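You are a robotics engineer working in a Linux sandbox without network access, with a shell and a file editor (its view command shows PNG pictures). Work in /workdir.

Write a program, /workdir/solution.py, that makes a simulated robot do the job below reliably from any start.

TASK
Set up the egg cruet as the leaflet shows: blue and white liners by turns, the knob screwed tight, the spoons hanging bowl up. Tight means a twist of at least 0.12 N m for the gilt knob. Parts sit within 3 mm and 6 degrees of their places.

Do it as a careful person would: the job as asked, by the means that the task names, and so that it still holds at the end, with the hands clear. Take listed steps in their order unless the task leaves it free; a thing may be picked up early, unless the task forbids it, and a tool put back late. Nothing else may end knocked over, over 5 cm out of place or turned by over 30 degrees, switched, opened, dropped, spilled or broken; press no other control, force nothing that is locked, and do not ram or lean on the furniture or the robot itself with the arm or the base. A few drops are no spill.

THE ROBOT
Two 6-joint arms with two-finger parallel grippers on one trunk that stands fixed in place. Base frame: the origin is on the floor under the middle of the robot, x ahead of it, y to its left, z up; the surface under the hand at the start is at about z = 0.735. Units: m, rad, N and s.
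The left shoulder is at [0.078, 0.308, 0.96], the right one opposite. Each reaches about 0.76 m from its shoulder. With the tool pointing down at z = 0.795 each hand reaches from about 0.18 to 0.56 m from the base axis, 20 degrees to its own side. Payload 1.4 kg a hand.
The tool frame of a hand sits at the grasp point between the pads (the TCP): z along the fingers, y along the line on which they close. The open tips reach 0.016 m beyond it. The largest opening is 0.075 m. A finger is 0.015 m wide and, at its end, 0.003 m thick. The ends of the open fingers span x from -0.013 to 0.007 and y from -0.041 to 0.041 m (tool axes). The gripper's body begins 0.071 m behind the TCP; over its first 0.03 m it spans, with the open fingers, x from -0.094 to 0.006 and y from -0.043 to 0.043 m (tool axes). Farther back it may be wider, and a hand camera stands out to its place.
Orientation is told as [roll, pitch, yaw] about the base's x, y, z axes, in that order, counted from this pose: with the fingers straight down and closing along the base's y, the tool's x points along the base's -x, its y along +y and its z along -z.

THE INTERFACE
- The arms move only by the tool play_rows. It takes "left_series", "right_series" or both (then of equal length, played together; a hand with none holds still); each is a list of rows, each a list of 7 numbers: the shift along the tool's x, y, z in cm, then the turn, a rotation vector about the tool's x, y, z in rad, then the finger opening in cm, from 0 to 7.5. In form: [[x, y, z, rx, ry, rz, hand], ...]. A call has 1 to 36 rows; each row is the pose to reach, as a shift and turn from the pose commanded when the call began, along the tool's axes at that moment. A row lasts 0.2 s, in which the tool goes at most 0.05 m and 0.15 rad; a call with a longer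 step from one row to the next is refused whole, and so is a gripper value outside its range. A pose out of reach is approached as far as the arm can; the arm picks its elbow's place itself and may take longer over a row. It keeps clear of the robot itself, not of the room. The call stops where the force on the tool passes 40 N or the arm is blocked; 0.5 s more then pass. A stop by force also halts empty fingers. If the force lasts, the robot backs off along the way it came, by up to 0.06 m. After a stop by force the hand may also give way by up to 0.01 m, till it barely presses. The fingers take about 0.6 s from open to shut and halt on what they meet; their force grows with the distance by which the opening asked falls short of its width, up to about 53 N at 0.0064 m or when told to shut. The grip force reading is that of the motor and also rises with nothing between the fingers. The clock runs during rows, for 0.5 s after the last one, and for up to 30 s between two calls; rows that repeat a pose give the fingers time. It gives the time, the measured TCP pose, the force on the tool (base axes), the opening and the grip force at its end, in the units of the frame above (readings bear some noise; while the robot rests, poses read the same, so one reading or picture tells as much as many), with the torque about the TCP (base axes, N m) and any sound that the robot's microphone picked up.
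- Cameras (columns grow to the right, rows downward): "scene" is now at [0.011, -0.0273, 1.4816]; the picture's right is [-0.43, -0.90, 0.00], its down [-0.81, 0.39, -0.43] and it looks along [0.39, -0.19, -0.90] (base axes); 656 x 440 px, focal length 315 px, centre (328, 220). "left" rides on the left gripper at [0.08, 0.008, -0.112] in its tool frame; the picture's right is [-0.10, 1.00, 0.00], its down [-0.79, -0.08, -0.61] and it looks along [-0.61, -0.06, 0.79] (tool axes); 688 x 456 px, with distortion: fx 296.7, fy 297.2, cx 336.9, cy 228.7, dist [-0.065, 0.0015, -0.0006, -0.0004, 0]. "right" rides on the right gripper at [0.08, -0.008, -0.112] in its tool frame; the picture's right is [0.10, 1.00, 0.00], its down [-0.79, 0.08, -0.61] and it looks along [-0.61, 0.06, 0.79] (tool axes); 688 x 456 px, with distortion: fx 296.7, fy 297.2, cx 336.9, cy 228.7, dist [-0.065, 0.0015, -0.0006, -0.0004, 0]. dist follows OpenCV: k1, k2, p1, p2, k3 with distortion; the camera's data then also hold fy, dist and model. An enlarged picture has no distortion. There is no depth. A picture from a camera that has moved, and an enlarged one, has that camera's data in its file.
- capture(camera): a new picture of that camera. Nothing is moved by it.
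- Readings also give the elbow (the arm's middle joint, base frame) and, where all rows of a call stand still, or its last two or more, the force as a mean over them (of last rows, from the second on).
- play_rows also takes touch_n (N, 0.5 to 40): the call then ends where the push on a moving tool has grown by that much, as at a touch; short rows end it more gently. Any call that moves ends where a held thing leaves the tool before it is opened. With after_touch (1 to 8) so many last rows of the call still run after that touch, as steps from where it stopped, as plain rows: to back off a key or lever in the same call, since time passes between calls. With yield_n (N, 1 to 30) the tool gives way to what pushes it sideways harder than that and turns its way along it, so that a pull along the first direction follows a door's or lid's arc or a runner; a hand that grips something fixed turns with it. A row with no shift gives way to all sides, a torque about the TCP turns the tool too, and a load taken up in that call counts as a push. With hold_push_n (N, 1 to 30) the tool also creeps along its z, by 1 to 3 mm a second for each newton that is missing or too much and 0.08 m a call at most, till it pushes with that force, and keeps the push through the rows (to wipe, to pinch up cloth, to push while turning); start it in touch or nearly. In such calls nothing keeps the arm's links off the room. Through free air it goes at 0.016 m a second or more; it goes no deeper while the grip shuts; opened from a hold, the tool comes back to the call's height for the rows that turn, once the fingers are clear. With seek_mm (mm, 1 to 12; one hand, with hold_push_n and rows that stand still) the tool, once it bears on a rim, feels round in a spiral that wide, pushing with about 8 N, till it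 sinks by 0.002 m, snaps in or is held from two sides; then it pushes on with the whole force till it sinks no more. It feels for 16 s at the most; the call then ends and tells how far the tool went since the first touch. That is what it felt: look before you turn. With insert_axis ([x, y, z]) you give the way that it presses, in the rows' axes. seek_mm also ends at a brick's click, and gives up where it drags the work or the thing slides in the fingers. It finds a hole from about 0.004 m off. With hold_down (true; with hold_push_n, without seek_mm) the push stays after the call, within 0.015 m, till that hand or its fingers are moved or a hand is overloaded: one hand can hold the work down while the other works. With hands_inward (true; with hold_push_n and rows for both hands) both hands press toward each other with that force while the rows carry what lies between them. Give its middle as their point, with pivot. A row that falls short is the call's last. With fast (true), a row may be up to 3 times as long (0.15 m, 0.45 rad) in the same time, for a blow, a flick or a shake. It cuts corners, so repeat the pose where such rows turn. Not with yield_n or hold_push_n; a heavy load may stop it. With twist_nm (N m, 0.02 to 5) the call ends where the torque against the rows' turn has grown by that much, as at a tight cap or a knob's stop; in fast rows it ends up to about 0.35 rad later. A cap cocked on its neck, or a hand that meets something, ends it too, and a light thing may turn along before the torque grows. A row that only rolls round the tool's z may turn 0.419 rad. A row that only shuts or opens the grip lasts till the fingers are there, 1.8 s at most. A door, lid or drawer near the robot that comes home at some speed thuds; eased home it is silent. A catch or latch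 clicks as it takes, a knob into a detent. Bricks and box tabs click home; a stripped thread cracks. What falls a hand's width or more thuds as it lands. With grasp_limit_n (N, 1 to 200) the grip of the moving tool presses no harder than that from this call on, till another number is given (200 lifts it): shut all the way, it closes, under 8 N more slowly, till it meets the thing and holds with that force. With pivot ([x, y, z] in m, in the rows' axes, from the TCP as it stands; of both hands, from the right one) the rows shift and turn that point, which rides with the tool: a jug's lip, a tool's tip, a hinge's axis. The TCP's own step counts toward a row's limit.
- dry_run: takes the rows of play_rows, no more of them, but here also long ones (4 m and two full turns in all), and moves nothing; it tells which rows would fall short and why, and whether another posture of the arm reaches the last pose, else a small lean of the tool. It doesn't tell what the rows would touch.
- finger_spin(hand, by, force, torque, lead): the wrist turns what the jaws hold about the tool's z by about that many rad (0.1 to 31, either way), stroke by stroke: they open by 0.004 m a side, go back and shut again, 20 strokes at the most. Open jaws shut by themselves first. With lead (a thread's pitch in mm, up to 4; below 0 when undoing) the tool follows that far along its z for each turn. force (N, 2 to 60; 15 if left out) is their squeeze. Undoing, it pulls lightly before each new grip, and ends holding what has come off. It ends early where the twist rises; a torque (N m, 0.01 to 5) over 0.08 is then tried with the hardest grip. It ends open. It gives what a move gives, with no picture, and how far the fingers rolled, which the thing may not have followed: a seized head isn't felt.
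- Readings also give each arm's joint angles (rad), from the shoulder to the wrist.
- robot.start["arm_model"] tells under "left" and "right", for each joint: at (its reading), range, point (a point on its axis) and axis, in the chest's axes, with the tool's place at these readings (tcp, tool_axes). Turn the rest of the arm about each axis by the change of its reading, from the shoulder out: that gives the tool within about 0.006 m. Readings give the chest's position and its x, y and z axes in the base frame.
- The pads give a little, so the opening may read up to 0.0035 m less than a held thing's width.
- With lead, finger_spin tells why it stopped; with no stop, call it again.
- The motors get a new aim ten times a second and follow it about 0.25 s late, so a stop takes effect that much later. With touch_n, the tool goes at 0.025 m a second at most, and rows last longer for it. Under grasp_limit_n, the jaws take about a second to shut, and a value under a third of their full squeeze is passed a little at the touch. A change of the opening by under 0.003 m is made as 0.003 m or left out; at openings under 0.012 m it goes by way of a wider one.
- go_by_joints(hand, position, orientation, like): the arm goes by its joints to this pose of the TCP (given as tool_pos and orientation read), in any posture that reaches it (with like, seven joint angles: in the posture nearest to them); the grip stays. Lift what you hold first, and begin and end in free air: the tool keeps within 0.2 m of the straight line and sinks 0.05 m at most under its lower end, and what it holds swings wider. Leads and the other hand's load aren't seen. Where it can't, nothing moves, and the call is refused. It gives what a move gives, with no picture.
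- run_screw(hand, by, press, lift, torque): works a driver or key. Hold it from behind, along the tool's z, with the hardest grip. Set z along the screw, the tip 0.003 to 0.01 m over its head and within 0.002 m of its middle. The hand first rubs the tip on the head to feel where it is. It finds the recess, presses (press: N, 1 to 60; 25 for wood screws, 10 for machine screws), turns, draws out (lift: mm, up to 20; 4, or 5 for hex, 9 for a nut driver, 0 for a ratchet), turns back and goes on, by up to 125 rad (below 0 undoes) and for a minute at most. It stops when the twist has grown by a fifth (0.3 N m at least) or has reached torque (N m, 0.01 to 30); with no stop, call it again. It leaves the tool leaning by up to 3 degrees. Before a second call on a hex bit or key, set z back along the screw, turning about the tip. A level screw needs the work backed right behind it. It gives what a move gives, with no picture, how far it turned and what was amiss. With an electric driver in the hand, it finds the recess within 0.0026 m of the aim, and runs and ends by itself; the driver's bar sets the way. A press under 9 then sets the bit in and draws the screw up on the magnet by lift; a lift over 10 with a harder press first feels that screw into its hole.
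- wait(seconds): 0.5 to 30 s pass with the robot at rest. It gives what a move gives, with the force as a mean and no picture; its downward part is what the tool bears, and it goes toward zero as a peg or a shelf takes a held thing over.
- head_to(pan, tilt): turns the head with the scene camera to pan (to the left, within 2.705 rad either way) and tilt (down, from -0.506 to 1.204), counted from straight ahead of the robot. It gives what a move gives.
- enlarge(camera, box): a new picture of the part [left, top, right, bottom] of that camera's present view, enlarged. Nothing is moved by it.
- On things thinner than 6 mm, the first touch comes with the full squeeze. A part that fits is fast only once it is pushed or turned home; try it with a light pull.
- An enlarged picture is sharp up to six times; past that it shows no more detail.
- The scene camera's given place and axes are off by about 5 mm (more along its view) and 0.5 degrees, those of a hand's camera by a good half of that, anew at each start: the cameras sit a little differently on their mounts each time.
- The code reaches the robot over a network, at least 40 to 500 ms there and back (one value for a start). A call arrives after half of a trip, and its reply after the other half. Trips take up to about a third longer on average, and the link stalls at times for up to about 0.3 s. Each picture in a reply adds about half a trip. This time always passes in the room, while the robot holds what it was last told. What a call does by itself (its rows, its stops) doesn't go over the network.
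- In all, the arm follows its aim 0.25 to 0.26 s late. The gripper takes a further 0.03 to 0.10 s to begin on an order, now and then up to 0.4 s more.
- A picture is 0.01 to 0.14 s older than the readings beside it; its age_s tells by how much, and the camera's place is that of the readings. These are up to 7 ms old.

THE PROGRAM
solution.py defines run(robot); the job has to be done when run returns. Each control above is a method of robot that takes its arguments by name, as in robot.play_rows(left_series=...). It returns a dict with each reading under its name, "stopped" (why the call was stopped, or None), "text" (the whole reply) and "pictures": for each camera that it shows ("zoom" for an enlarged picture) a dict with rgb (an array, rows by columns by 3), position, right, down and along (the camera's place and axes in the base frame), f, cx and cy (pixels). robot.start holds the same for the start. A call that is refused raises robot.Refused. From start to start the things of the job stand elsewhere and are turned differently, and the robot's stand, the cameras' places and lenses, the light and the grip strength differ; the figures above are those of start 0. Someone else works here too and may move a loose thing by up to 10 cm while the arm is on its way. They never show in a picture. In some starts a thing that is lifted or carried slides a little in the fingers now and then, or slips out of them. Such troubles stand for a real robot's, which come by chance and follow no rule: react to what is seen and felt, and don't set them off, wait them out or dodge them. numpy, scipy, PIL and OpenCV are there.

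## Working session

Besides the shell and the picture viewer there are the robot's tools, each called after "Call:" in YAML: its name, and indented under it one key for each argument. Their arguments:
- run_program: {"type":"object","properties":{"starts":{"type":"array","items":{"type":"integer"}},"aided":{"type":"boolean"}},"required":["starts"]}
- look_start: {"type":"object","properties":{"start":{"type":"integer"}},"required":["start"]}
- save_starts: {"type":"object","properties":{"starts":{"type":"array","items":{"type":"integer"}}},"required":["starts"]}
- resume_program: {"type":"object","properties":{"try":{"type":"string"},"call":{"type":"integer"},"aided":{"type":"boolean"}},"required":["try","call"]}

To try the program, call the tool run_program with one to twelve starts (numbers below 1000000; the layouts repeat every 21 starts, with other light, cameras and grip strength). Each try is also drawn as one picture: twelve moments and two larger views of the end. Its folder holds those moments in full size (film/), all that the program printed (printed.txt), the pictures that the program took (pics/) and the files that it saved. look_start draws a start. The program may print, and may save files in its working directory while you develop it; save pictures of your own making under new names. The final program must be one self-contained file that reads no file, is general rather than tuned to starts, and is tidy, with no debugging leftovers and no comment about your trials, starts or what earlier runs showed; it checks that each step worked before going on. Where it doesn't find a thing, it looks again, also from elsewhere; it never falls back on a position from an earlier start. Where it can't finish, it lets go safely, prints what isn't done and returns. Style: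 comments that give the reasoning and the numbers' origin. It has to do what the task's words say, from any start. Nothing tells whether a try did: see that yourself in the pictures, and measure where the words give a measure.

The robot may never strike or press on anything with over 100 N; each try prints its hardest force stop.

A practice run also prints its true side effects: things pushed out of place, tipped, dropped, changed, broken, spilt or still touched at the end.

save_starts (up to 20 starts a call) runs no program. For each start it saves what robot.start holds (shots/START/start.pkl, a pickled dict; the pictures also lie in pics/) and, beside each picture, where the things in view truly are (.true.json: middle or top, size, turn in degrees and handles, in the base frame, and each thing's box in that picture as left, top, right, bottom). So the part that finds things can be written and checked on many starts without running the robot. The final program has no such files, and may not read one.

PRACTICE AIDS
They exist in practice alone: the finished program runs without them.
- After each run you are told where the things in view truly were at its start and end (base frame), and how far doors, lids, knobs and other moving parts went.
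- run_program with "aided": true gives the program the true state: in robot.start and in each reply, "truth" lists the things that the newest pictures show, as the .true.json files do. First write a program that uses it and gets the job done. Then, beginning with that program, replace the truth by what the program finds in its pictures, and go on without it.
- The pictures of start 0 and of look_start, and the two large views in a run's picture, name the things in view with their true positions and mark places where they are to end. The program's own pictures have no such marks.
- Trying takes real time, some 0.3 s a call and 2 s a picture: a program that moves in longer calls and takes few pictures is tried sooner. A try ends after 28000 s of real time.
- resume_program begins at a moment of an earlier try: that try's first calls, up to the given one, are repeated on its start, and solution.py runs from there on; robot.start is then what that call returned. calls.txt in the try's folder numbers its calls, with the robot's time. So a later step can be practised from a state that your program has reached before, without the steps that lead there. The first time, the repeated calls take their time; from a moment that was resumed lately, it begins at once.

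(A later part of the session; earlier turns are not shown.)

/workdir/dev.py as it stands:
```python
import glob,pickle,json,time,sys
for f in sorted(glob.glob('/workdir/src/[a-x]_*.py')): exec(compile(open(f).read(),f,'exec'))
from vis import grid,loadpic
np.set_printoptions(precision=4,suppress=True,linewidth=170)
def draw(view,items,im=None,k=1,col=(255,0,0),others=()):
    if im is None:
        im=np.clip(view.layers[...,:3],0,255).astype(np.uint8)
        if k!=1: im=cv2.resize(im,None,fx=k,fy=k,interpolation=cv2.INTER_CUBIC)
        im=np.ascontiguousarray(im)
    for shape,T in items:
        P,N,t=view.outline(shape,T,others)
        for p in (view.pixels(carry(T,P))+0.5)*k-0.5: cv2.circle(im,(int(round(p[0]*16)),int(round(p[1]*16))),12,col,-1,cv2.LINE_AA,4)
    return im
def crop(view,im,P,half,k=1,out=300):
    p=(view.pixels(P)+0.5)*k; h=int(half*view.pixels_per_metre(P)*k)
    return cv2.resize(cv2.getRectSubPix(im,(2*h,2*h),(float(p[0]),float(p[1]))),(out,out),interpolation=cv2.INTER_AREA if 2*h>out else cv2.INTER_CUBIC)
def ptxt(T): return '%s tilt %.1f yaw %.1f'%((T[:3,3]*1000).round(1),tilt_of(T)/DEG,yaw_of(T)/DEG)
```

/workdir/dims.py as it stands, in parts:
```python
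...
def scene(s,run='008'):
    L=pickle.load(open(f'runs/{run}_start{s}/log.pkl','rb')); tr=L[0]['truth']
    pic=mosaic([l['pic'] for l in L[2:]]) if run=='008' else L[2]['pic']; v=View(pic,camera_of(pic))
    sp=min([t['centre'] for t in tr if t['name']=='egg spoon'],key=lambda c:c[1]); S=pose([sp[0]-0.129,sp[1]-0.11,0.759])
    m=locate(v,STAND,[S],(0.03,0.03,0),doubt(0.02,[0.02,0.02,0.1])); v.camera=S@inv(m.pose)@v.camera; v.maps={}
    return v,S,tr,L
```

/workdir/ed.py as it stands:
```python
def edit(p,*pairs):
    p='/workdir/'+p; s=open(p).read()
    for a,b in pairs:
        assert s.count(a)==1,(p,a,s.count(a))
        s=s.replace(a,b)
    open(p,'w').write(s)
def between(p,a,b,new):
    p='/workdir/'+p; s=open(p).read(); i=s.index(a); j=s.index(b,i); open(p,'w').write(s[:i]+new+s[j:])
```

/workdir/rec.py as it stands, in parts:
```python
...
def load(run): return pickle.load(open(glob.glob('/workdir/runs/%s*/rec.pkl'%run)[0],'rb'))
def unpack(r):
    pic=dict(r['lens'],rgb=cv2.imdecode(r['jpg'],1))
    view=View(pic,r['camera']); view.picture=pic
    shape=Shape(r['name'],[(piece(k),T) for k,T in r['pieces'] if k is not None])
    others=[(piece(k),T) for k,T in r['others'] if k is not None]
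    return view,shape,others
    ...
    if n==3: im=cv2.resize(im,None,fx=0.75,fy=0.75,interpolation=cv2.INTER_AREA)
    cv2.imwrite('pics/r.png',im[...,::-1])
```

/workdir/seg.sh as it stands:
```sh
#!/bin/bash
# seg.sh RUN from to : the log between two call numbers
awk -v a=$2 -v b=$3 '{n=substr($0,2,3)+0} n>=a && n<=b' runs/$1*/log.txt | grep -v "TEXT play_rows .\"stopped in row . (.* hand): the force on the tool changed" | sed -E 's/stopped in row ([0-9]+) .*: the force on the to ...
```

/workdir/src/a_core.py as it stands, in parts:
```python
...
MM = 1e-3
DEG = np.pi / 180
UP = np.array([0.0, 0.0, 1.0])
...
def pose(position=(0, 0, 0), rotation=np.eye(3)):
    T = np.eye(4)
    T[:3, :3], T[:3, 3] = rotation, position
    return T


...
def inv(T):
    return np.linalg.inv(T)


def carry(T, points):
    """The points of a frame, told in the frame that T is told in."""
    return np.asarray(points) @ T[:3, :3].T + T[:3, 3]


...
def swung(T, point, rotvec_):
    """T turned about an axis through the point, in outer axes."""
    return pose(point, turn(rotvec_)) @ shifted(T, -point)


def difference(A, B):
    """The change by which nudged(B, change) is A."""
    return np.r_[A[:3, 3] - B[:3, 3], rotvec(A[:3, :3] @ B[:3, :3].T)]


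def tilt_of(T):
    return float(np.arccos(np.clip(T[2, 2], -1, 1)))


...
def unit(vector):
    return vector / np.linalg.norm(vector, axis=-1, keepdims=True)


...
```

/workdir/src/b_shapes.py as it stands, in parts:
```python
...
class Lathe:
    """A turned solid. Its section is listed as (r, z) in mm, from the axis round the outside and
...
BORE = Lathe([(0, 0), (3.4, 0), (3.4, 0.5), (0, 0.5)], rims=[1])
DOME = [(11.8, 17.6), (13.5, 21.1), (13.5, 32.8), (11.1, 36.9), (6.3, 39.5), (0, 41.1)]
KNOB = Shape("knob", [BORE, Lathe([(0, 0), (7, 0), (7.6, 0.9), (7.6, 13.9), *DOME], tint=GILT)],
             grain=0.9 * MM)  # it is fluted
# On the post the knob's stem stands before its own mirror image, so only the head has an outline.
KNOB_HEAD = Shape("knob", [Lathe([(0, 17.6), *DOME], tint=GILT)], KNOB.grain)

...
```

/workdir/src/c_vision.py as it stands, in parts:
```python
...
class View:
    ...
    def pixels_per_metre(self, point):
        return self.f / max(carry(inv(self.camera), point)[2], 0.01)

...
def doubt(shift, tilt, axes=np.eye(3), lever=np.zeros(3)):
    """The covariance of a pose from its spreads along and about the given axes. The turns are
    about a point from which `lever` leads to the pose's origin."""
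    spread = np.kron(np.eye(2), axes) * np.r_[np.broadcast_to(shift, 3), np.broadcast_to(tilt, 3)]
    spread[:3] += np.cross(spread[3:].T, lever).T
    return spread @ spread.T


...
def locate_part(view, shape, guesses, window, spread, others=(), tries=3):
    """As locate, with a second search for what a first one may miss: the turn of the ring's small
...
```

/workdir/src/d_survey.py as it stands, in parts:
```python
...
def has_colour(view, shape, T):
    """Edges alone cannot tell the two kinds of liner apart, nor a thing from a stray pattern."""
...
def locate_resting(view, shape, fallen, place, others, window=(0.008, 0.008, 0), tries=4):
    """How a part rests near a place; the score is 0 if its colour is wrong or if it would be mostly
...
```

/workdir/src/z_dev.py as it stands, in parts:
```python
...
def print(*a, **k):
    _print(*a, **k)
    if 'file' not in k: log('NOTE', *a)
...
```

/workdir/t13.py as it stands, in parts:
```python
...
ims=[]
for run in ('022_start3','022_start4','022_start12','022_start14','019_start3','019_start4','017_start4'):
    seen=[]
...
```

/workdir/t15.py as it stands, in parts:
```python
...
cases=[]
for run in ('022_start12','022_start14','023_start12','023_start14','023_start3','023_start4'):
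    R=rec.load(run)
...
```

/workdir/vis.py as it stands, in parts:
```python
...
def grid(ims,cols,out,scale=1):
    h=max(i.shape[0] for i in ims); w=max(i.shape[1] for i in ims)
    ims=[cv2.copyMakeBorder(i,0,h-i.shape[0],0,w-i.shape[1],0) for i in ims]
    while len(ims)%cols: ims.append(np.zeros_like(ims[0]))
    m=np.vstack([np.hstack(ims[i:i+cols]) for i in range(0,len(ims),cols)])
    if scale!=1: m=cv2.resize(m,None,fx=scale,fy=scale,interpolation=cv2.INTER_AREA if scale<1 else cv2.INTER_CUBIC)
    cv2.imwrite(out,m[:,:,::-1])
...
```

```bash
cd /workdir && python - <<'EOF'
from ed import *
edit('src/b_shapes.py',('''DOME = [(11.8, 17.6), (13.5, 21.1), (13.5, 32.8), (11.1, 36.9), (6.3, 39.5), (0, 41.1)]''','''DOME = [(11.4, 17.9), (13.1, 21.3), (13.1, 32.6), (10.8, 36.6), (6.1, 39.1), (0, 40.7)]'''),('Lathe([(0, 17.6), *DOME]','Lathe([(0, 17.9), *DOME]'))
EOF
cat > t16.py <<'EOF'
from dev import *
import rec
ims=[]
for run in ('019_start14','019_start3','019_start4','022_start12','022_start14','022_start3','022_start4','023_start12','023_start14','023_start3','023_start4'):
    R=rec.load(run); last=-1; seen=[]
    for i,r in enumerate(R):
        if r['name']=='knob' and r['hand'] and r['tag']=='take' and r['n']!=last and len(r['guesses'])==1 and r['guesses'][0][2,3]<0.78 and r['window'][0]>0.015:
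            last=r['n']; T=r['guesses'][0]
            if any(np.linalg.norm(c-r['camera'][:3,3])<0.012 for c in seen): continue
            seen.append(r['camera'][:3,3])
            v,_,ot=rec.unpack(r); ot=[o for o in ot if o[0] is not None]
            m=locate_part(v,KNOB,[T],r['window'],r['spread'],ot)
            o=locate_resting(v,KNOB,False,np.r_[carry(T,KNOB.middle)[:2],0.743],ot,r['window'])
            print(len(ims),run,i,'was %.2f now %.2f'%(r['score'],m.score),has_colour(v,KNOB,m.pose),(difference(m.pose,T)*([1000]*3+[57.3]*3)).round(0),'| other %.2f angle %.0f'%(o.score,tilt_of(inv(o.pose)@m.pose)/DEG))
            k=300/(0.08*v.pixels_per_metre(m.pose[:3,3])); im=draw(v,[(KNOB,o.pose)],k=k,others=ot,col=(0,160,255)); im=draw(v,[(KNOB,m.pose)],im,k=k,others=ot); im=crop(v,im,carry(m.pose,[0,0,0.02]),0.04,k,220); cv2.putText(im,'%d'%len(ims),(2,14),0,0.5,(255,255,0),1); ims.append(im)
grid(ims[:35],7,'pics/r.png')
EOF
python t16.py
```

```text
0 019_start14 57 was 0.52 now 0.68 True [-6.  0.  4.  3.  3.  0.] | other 0.69 angle 0
1 019_start14 68 was 0.56 now 0.90 True [-8.  2.  3. -1.  1.  5.] | other 0.90 angle 5
2 019_start3 48 was 0.56 now 0.83 True [-2. -0.  5. -1. -1.  1.] | other 0.83 angle 0
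3 019_start3 52 was 0.50 now 0.87 True [-6.  4.  6. -2.  0.  0.] | other 0.87 angle 0
4 019_start4 50 was 0.49 now 0.69 True [-3.  2. 10. -2. -2.  0.] | other 0.69 angle 1
5 022_start12 56 was 0.46 now 0.65 True [-5.  2. 10.  1.  0. -4.] | other 0.65 angle 2
6 022_start12 60 was 0.57 now 0.90 True [-3.  2.  7. -1.  0.  1.] | other 0.90 angle 2
7 022_start14 54 was 0.42 now 0.64 True [-8.  1.  5.  3.  3.  0.] | other 0.68 angle 0
8 022_start14 58 was 0.53 now 0.92 True [-8.  2.  3. -2.  0.  4.] | other 0.92 angle 4
9 022_start3 60 was 0.23 now 0.40 True [ 2. -7. -8. -0. -1.  0.] | other 0.78 angle 87
10 022_start3 66 was 0.22 now 0.37 True [  2.  -6. -11.   0.   0.  -0.] | other 0.75 angle 85
11 022_start3 69 was 0.25 now 0.40 True [  2.  -6. -11.  -0.   0.  -0.] | other 0.78 angle 87
12 022_start3 72 was 0.25 now 0.41 True [ 1. -5. -9.  1.  0. -0.] | other 0.74 angle 84
13 022_start3 75 was 0.24 now 0.44 True [  6.  -5. -14.  -0.  -1.   0.] | other 0.79 angle 81
14 022_start3 81 was 0.21 now 0.38 True [  6.  -5. -14.  -1.  -1.   0.] | other 0.77 angle 84
15 022_start4 69 was 0.03 now 0.10 False [-18.  16.  -6.  -0.   0. -15.] | other 0.00 angle 24
16 023_start12 61 was 0.26 now 0.43 True [-5.  9.  7. -0.  0. 17.] | other 0.74 angle 95
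17 023_start12 67 was 0.45 now 0.62 True [-2.  1.  3.  1.  1.  1.] | other 0.63 angle 1
18 023_start12 81 was 0.74 now 0.89 True [-1.  2.  7. -1.  0.  0.] | other 0.89 angle 2
19 023_start12 119 was 0.00 now 0.00 False [0. 0. 0. 0. 0. 0.] | other 0.00 angle 0
20 023_start12 155 was 0.00 now 0.00 False [0. 0. 0. 0. 0. 0.] | other 0.00 angle 0
21 023_start12 166 was 0.00 now 0.00 False [0. 0. 0. 0. 0. 0.] | other 0.00 angle 0
22 023_start14 62 was 0.41 now 0.67 True [-6.  3.  7. -1. -1. -0.] | other 0.68 angle 1
23 023_start14 76 was 0.63 now 0.89 True [-9.  7. 10. -2.  0.  2.] | other 0.91 angle 0
24 023_start14 104 was 0.00 now 0.00 False [0. 0. 0. 0. 0. 0.] | other 0.00 angle 0
25 023_start14 128 was 0.46 now 0.62 True [-5.  7.  6. -1. -0. -3.] | other 0.65 angle 88
26 023_start14 169 was 0.00 now 0.00 False [0. 0. 0. 0. 0. 0.] | other 0.00 angle 0
27 023_start14 175 was 0.00 now 0.00 False [0. 0. 0. 0. 0. 0.] | other 0.00 angle 0
28 023_start14 256 was 0.00 now 0.00 False [0. 0. 0. 0. 0. 0.] | other 0.00 angle 0
29 023_start14 294 was 0.35 now 0.50 True [-6. -3.  3. -1.  1. -5.] | other 0.49 angle 1
30 023_start14 319 was 0.46 now 0.67 True [ 0.  2. -8.  2. -0.  7.] | other 0.71 angle 86
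31 023_start14 392 was 0.00 now 0.00 False [0. 0. 0. 0. 0. 0.] | other 0.00 angle 0
32 023_start14 421 was 0.44 now 0.67 True [-0. -0. -6. -1.  0. -2.] | other 0.64 angle 0
33 023_start14 449 was 0.00 now 0.00 False [0. 0. 0. 0. 0. 0.] | other 0.00 angle 0
34 023_start14 589 was 0.00 now 0.00 True [0. 0. 0. 0. 0. 0.] | other 0.00 angle 0
35 023_start14 655 was 0.00 now 0.00 False [0. 0. 0. 0. 0. 0.] | other 0.00 angle 0
36 023_start14 718 was 0.03 now 0.09 False [20. -4. 10.  0. -0. 19.] | other 0.00 angle 6
37 023_start3 61 was 0.04 now 0.08 False [-9.  8. 14. -0. -0. 20.] | other 0.00 angle 92
38 023_start3 76 was 0.63 now 0.86 True [-4.  0.  9. -1. -2. -1.] | other 0.86 angle 2
39 023_start3 87 was 0.68 now 0.87 True [-1.  2.  1. -2. -0. -0.] | other 0.89 angle 3
40 023_start3 115 was 0.00 now 0.00 False [0. 0. 0. 0. 0. 0.] | other 0.00 angle 0
41 023_start3 142 was 0.26 now 0.56 True [ 0. -2.  3. -0.  0. -5.] | other 0.56 angle 1
42 023_start3 192 was 0.28 now 0.53 True [-5.  6.  2. -0.  0. 12.] | other 0.52 angle 10
43 023_start3 204 was 0.38 now 0.65 True [ 4.  0. -3. -0. -0. -7.] | other 0.71 angle 6
44 023_start3 240 was 0.00 now 0.00 False [0. 0. 0. 0. 0. 0.] | other 0.00 angle 0
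45 023_start3 286 was 0.13 now 0.23 False [ 23. -13.   5.  -0.  -0. -12.] | other 0.00 angle 16
46 023_start4 59 was 0.46 now 0.68 True [-4.  3.  8. -1. -2. -0.] | other 0.69 angle 0
47 023_start4 86 was 0.00 now 0.00 True [0. 0. 0. 0. 0. 0.] | other 0.00 angle 0
48 023_start4 105 was 0.27 now 0.40 True [-4.  5.  8. -0.  0.  5.] | other 0.53 angle 175
49 023_start4 135 was 0.31 now 0.43 True [-2.  3.  4.  0. -0.  0.] | other 0.62 angle 168
50 023_start4 155 was 0.31 now 0.53 True [-4.  3.  9. -0.  0. -0.] | other 0.57 angle 166
```

View /workdir/pics/r.png

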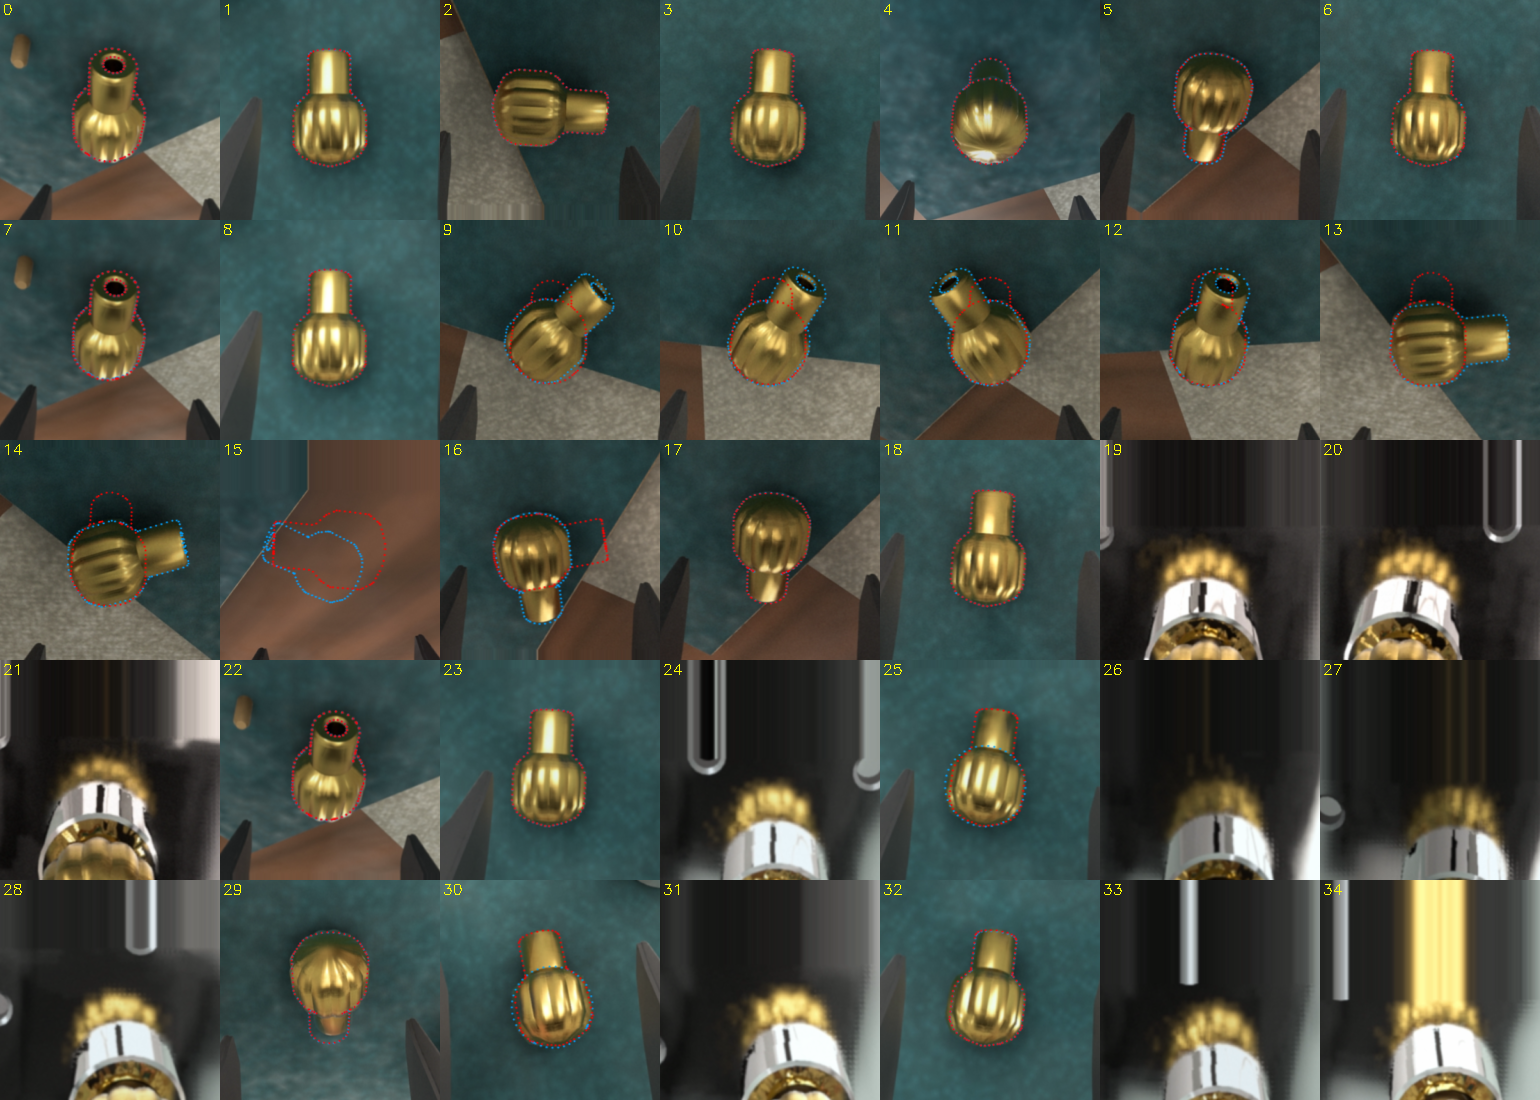

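```bash
cd /workdir && cat > t17.py <<'EOF'
from dev import *
import rec
ims=[]
for run,ids in (('023_start14',(128,294,319,421,76)),('023_start3',(142,192,204,76)),('023_start4',(105,135,155)),('023_start12',(67,81))):
    R=rec.load(run)
    for i in ids:
        r=R[i]; T=r['guesses'][0]
        v,_,ot=rec.unpack(r); ot=[o for o in ot if o[0] is not None]
        head=carry(T,27*MM*UP); ax=unit(np.cross(UP,T[:3,2])); res=[]
        for a in range(-30,31,6):
            G=swung(T,head,a*DEG*ax); m=locate_part(v,KNOB,[G],r['window'],doubt(0.008,[0.02,0.02,0.1]),ot); res.append(m)
        m=max(res,key=lambda m:m.score)
        print(len(ims),run,i,' '.join('%.2f'%x.score for x in res),'tilt %.0f'%(tilt_of(m.pose)/DEG),((carry(m.pose,27*MM*UP)-head)*1000).round(1))
        k=300/(0.08*v.pixels_per_metre(m.pose[:3,3])); im=draw(v,[(KNOB,m.pose)],k=k,others=ot); im=crop(v,im,carry(m.pose,[0,0,0.02]),0.04,k,220); cv2.putText(im,'%d'%len(ims),(2,14),0,0.5,(255,255,0),1); ims.append(im)
grid(ims[:35],7,'pics/r.png')
EOF
python t17.py; python - <<'EOF'
import json,glob
for s in range(21):
    for f in glob.glob('/workdir/shots/%d/pics/*scene.true.json'%s):
        d=json.load(open(f)); d=d if isinstance(d,list) else d.get('things',d)
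        for t in d:
            if 'knob' in t['name']: print(s,{k:v for k,v in t.items() if k not in('box',)})
EOF
```

```text
0 023_start14 128 0.64 0.76 0.81 0.82 0.71 0.61 0.61 0.70 0.68 0.54 0.51 tilt 76 [-7.   7.1 10.8]
1 023_start14 294 0.62 0.62 0.61 0.56 0.50 0.50 0.47 0.46 0.45 0.43 0.43 tilt 66 [-9.7 -3.4  8.6]
2 023_start14 319 0.56 0.63 0.75 0.79 0.75 0.63 0.67 0.63 0.70 0.60 0.55 tilt 75 [-3.   2.4 -2. ]
3 023_start14 421 0.62 0.78 0.78 0.83 0.72 0.64 0.60 0.67 0.69 0.57 0.54 tilt 75 [-2.1  0.4 -1. ]
4 023_start14 76 0.69 0.77 0.82 0.91 0.90 0.91 0.73 0.75 0.67 0.63 0.60 tilt 79 [-8.1  7.1 12.5]
5 023_start3 142 0.77 0.79 0.61 0.63 0.60 0.56 0.49 0.53 0.45 0.41 0.43 tilt 66 [-3.5 -3.1  7.2]
6 023_start3 192 0.75 0.70 0.65 0.59 0.57 0.55 0.44 0.46 0.44 0.45 0.44 tilt 60 [-4.5 -2.6  7. ]
7 023_start3 204 0.64 0.82 0.84 0.83 0.72 0.68 0.70 0.70 0.63 0.56 0.56 tilt 70 [ 1.6  1.  -0.2]
8 023_start3 76 0.63 0.70 0.79 0.85 0.85 0.83 0.73 0.73 0.67 0.66 0.60 tilt 86 [-3.9 -0.   9.8]
9 023_start4 105 0.67 0.66 0.62 0.56 0.50 0.41 0.44 0.42 0.39 0.40 0.33 tilt 60 [-3.3  1.9 10. ]
10 023_start4 135 0.68 0.56 0.61 0.54 0.48 0.43 0.46 0.43 0.45 0.36 0.36 tilt 61 [-2.5  1.8  6. ]
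11 023_start4 155 0.66 0.63 0.62 0.62 0.56 0.53 0.50 0.49 0.50 0.46 0.43 tilt 60 [-5.1  1.2 12.1]
12 023_start12 67 0.57 0.56 0.59 0.54 0.60 0.61 0.58 0.60 0.61 0.56 0.54 tilt 90 [-1.7  0.2  2.8]
13 023_start12 81 0.66 0.73 0.83 0.90 0.91 0.87 0.77 0.76 0.68 0.59 0.58 tilt 83 [-0.7  2.1  8.7]
```

View /workdir/pics/r.png

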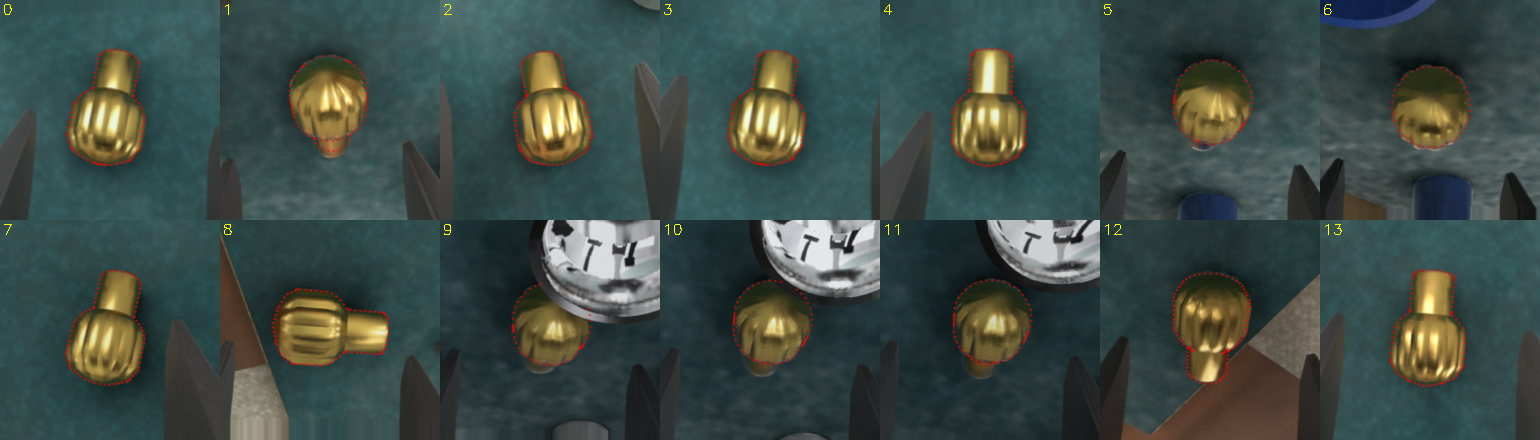

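```bash
cd /workdir && ./seg.sh 022_start12 215 262 | grep -v "#\|knob knob" | cut -c1-130; echo; ./seg.sh 022_start14 222 285 | grep -v "#\|knob knob\|LEFT\|sink" | cut -c1-130
```

```text
215 swing -1 F [-0.2, -0.3, -0.6] T [-0.04, 0.02, -0.02] 
217 sink r err [0.1 0. 0.2] [ 0.2 -0.1 0.3] F [0.2, 0.9, 0.8] w 40.8 
217 LEFT 0.2
218 jaws w 26.7 f 12.8 F [0.2, -0.3, -0.1]
219 swing -150 F [3.4, 0.9, 1.4] T [0.06, 0.02, 0.09] 
220 jaws w 40.8 f 0.0 F [0.5, 1.4, -0.6]
221 swing -0 F [-0.6, -0.9, -0.6] T [-0.01, -0.03, 0.02] 
223 sink r err [-1.9 -1.8 -1.2] [0.1 0.5 0.2] F [-1.1, -0.1, 0.0] w 40.8 
223 LEFT -1.2
224 jaws w 26.7 f 11.6 F [-1.4, -0.3, 0.2]
225 TEXT play_rows ['stopped in row 12 (right hand): the torque grew by the amount asked; the commanded pose is now the measured o
225 swing -60 F [0.2, 0.1, 0.7] T [-0.05, -0.11, -0.15] stopped in row 12 
226 jaws w 40.8 f 0.0 F [-0.8, 0.2, -0.8]
227 swing 0 F [-0.6, -0.8, -0.6] T [0.0, -0.05, -0.02] 
229 sink r err [-0.4 -0.2 -0.4] [ 0.2 0.2 -0.4] F [-1.3, -0.1, 0.4] w 40.8 
229 LEFT -0.4
230 jaws w 26.7 f 12.5 F [0.0, -0.5, -0.9]
231 jaws w 26.4 f 22.4 F [-0.1, -0.3, 0.8]
232 swing -7 F [0.6, -1.1, -1.5] T [-0.01, 0.23, 0.2] 
233 NOTE wait 0.0 0.16
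234 jaws w 26.4 f 29.3 F [0.0, 0.1, -0.7]
235 swing -17 F [4.1, 2.3, -0.7] T [-0.04, 0.24, 0.07] 
236 NOTE wait -0.04 0.05
237 jaws w 26.4 f 29.4 F [2.3, 1.1, -1.6]
238 swing -24 F [2.7, 0.9, -1.8] T [0.04, 0.3, 0.01] 
239 NOTE wait 0.0 0.02
240 jaws w 41.4 f 0.0 F [0.5, 0.9, -1.3]
241 swing -0 F [0.3, 0.0, -1.7] T [0.0, -0.04, -0.01] 
243 sink r err [-1.3 0.5 -1. ] [0.1 0.1 0.1] F [0.1, -0.7, 0.1] w 41.4 
243 LEFT -1.0
244 jaws w 26.7 f 14.9 F [-0.3, -0.3, -0.7]
245 TEXT play_rows ['stopped in row 6 (right hand): the torque grew by the amount asked; the commanded pose is now the measured on
245 swing -18 F [-2.8, -0.2, 0.1] T [0.01, -0.11, -0.11] stopped in row 6 (
246 jaws w 40.8 f 0.1 F [-0.8, 0.9, 0.0]
247 swing 1 F [-0.2, 0.1, -0.6] T [0.01, -0.04, -0.07] 
249 sink r err [-0.6 -0.2 -0. ] [-0. 0.2 -0.1] F [0.3, -0.3, 0.4] w 40.8 
249 LEFT -0.0
250 jaws w 27.3 f 7.6 F [-0.4, 0.5, -0.2]
251 jaws w 26.7 f 17.7 F [-0.2, 0.3, 1.0]
252 swing -7 F [0.0, 1.8, 4.3] T [-0.13, 0.0, 0.08] 
253 NOTE wait 0.01 0.06
254 jaws w 26.4 f 23.8 F [-0.4, 0.9, 0.4]
255 swing -14 F [-2.1, -1.0, 0.0] T [-0.02, 0.02, 0.42] 
256 NOTE wait 0.02 0.33
257 jaws w 41.4 f 0.1 F [0.1, 0.2, 0.6]
258 rise r err [-0.5 0.3 -0.1] [0. 0. 0.5] F [-0.3, -0.7, -0.8] w 41.4 
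258 NOTE tight z 91.5
259 travel r err [ 2. -1.9 2.4] [-0.6 0.1 0.2] F [0.8, -0.3, 1.0] w 41.4 

222 jaws w 40.7 f 0.1 F [1.4, 0.4, 1.3]
223 swing -0 F [2.2, 1.2, 0.8] T [-0.03, 0.03, -0.02] 
226 jaws w 26.6 f 15.9 F [0.2, -0.1, 0.0]
227 jaws w 26.5 f 21.8 F [-1.2, -0.7, -1.0]
228 swing -8 F [5.0, 2.9, 3.3] T [-0.02, 0.23, 0.08] 
229 NOTE wait 0.0 0.01
230 jaws w 26.4 f 26.6 F [0.6, 0.6, 2.6]
231 swing -16 F [-1.4, -1.4, -0.2] T [0.09, -0.1, 0.07] 
232 NOTE wait -0.01 0.01
233 jaws w 26.3 f 33.1 F [-2.7, -1.2, 1.2]
234 swing -24 F [-0.6, -0.8, 0.7] T [-0.06, 0.0, -0.01] 
235 NOTE wait 0.02 0.04
236 jaws w 41.3 f 0.0 F [0.2, 1.0, -0.1]
237 swing 0 F [-0.2, 0.1, -0.4] T [-0.03, -0.03, 0.0] 
240 jaws w 26.7 f 14.0 F [0.1, -0.3, -0.7]
241 swing -150 F [-1.5, -1.4, 0.4] T [-0.01, -0.01, 0.05] 
242 jaws w 40.6 f 0.1 F [0.8, 0.6, -0.5]
243 swing 1 F [-0.2, -0.1, 0.0] T [0.01, -0.02, -0.05] 
246 jaws w 26.5 f 15.2 F [0.9, 0.9, 1.2]
247 swing -150 F [-3.7, -2.2, 0.0] T [0.08, -0.09, 0.03] 
248 jaws w 41.5 f 0.1 F [-0.6, -0.8, 0.2]
249 swing -0 F [-1.2, -0.8, -0.3] T [0.01, -0.04, -0.04] 
252 jaws w 26.7 f 14.6 F [-1.9, -1.0, 0.3]
253 swing -150 F [-2.3, -0.7, 0.9] T [-0.01, -0.09, 0.05] 
254 jaws w 40.6 f 0.0 F [0.9, 0.7, 0.0]
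255 swing 0 F [1.2, -0.1, 0.2] T [-0.01, -0.01, -0.02] 
258 jaws w 26.7 f 11.7 F [1.4, 0.6, -0.3]
259 swing -150 F [-2.5, -2.4, -0.7] T [-0.03, 0.03, 0.06] 
260 jaws w 40.7 f 0.2 F [-0.3, -0.7, -0.2]
261 swing 0 F [3.1, 1.9, 0.4] T [-0.01, -0.01, -0.03] 
264 jaws w 26.6 f 15.2 F [-0.4, 0.4, -0.6]
265 swing -150 F [1.3, 0.8, 0.9] T [-0.06, 0.08, 0.02] 
266 jaws w 40.6 f 0.1 F [-1.0, -0.2, -0.1]
267 swing -0 F [1.1, 1.0, 1.2] T [-0.03, -0.01, -0.01] 
270 jaws w 26.6 f 15.7 F [-3.0, -1.1, -0.3]
271 TEXT play_rows ['stopped in row 11 (right hand): the torque grew by the amount asked; the commanded pose is now the measured o
271 swing -48 F [0.8, 0.6, 0.8] T [-0.03, -0.06, 0.0] stopped in row 11 
272 jaws w 40.7 f 0.0 F [4.8, 1.9, -0.4]
273 swing 0 F [4.6, 1.5, 0.4] T [-0.01, 0.01, 0.05] 
276 jaws w 27.3 f 9.1 F [-0.5, -0.7, 1.0]
277 jaws w 26.9 f 20.3 F [-0.3, -0.5, 0.8]
278 swing -7 F [-4.3, -1.5, 1.0] T [0.0, 0.07, 0.2] 
279 NOTE wait -0.02 0.16
280 jaws w 26.6 f 27.2 F [-1.7, -1.3, 1.2]
281 swing -15 F [0.0, 1.3, 0.5] T [0.02, 0.05, 0.26] 
282 NOTE wait 0.03 0.24
283 jaws w 41.1 f 0.0 F [-1.6, -0.6, -0.3]
284 rise r err [-1.6 -1.1 0.6] [-0.2 0.1 0.1] F [2.6, 2.1, 0.5] w 41.1 
284 NOTE tight z 92.0
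285 travel r err [-1.3 -1.6 1.3] [-0.3 0.1 0.2] F [0.5, -1.4, 1.2] w 41.1 
```

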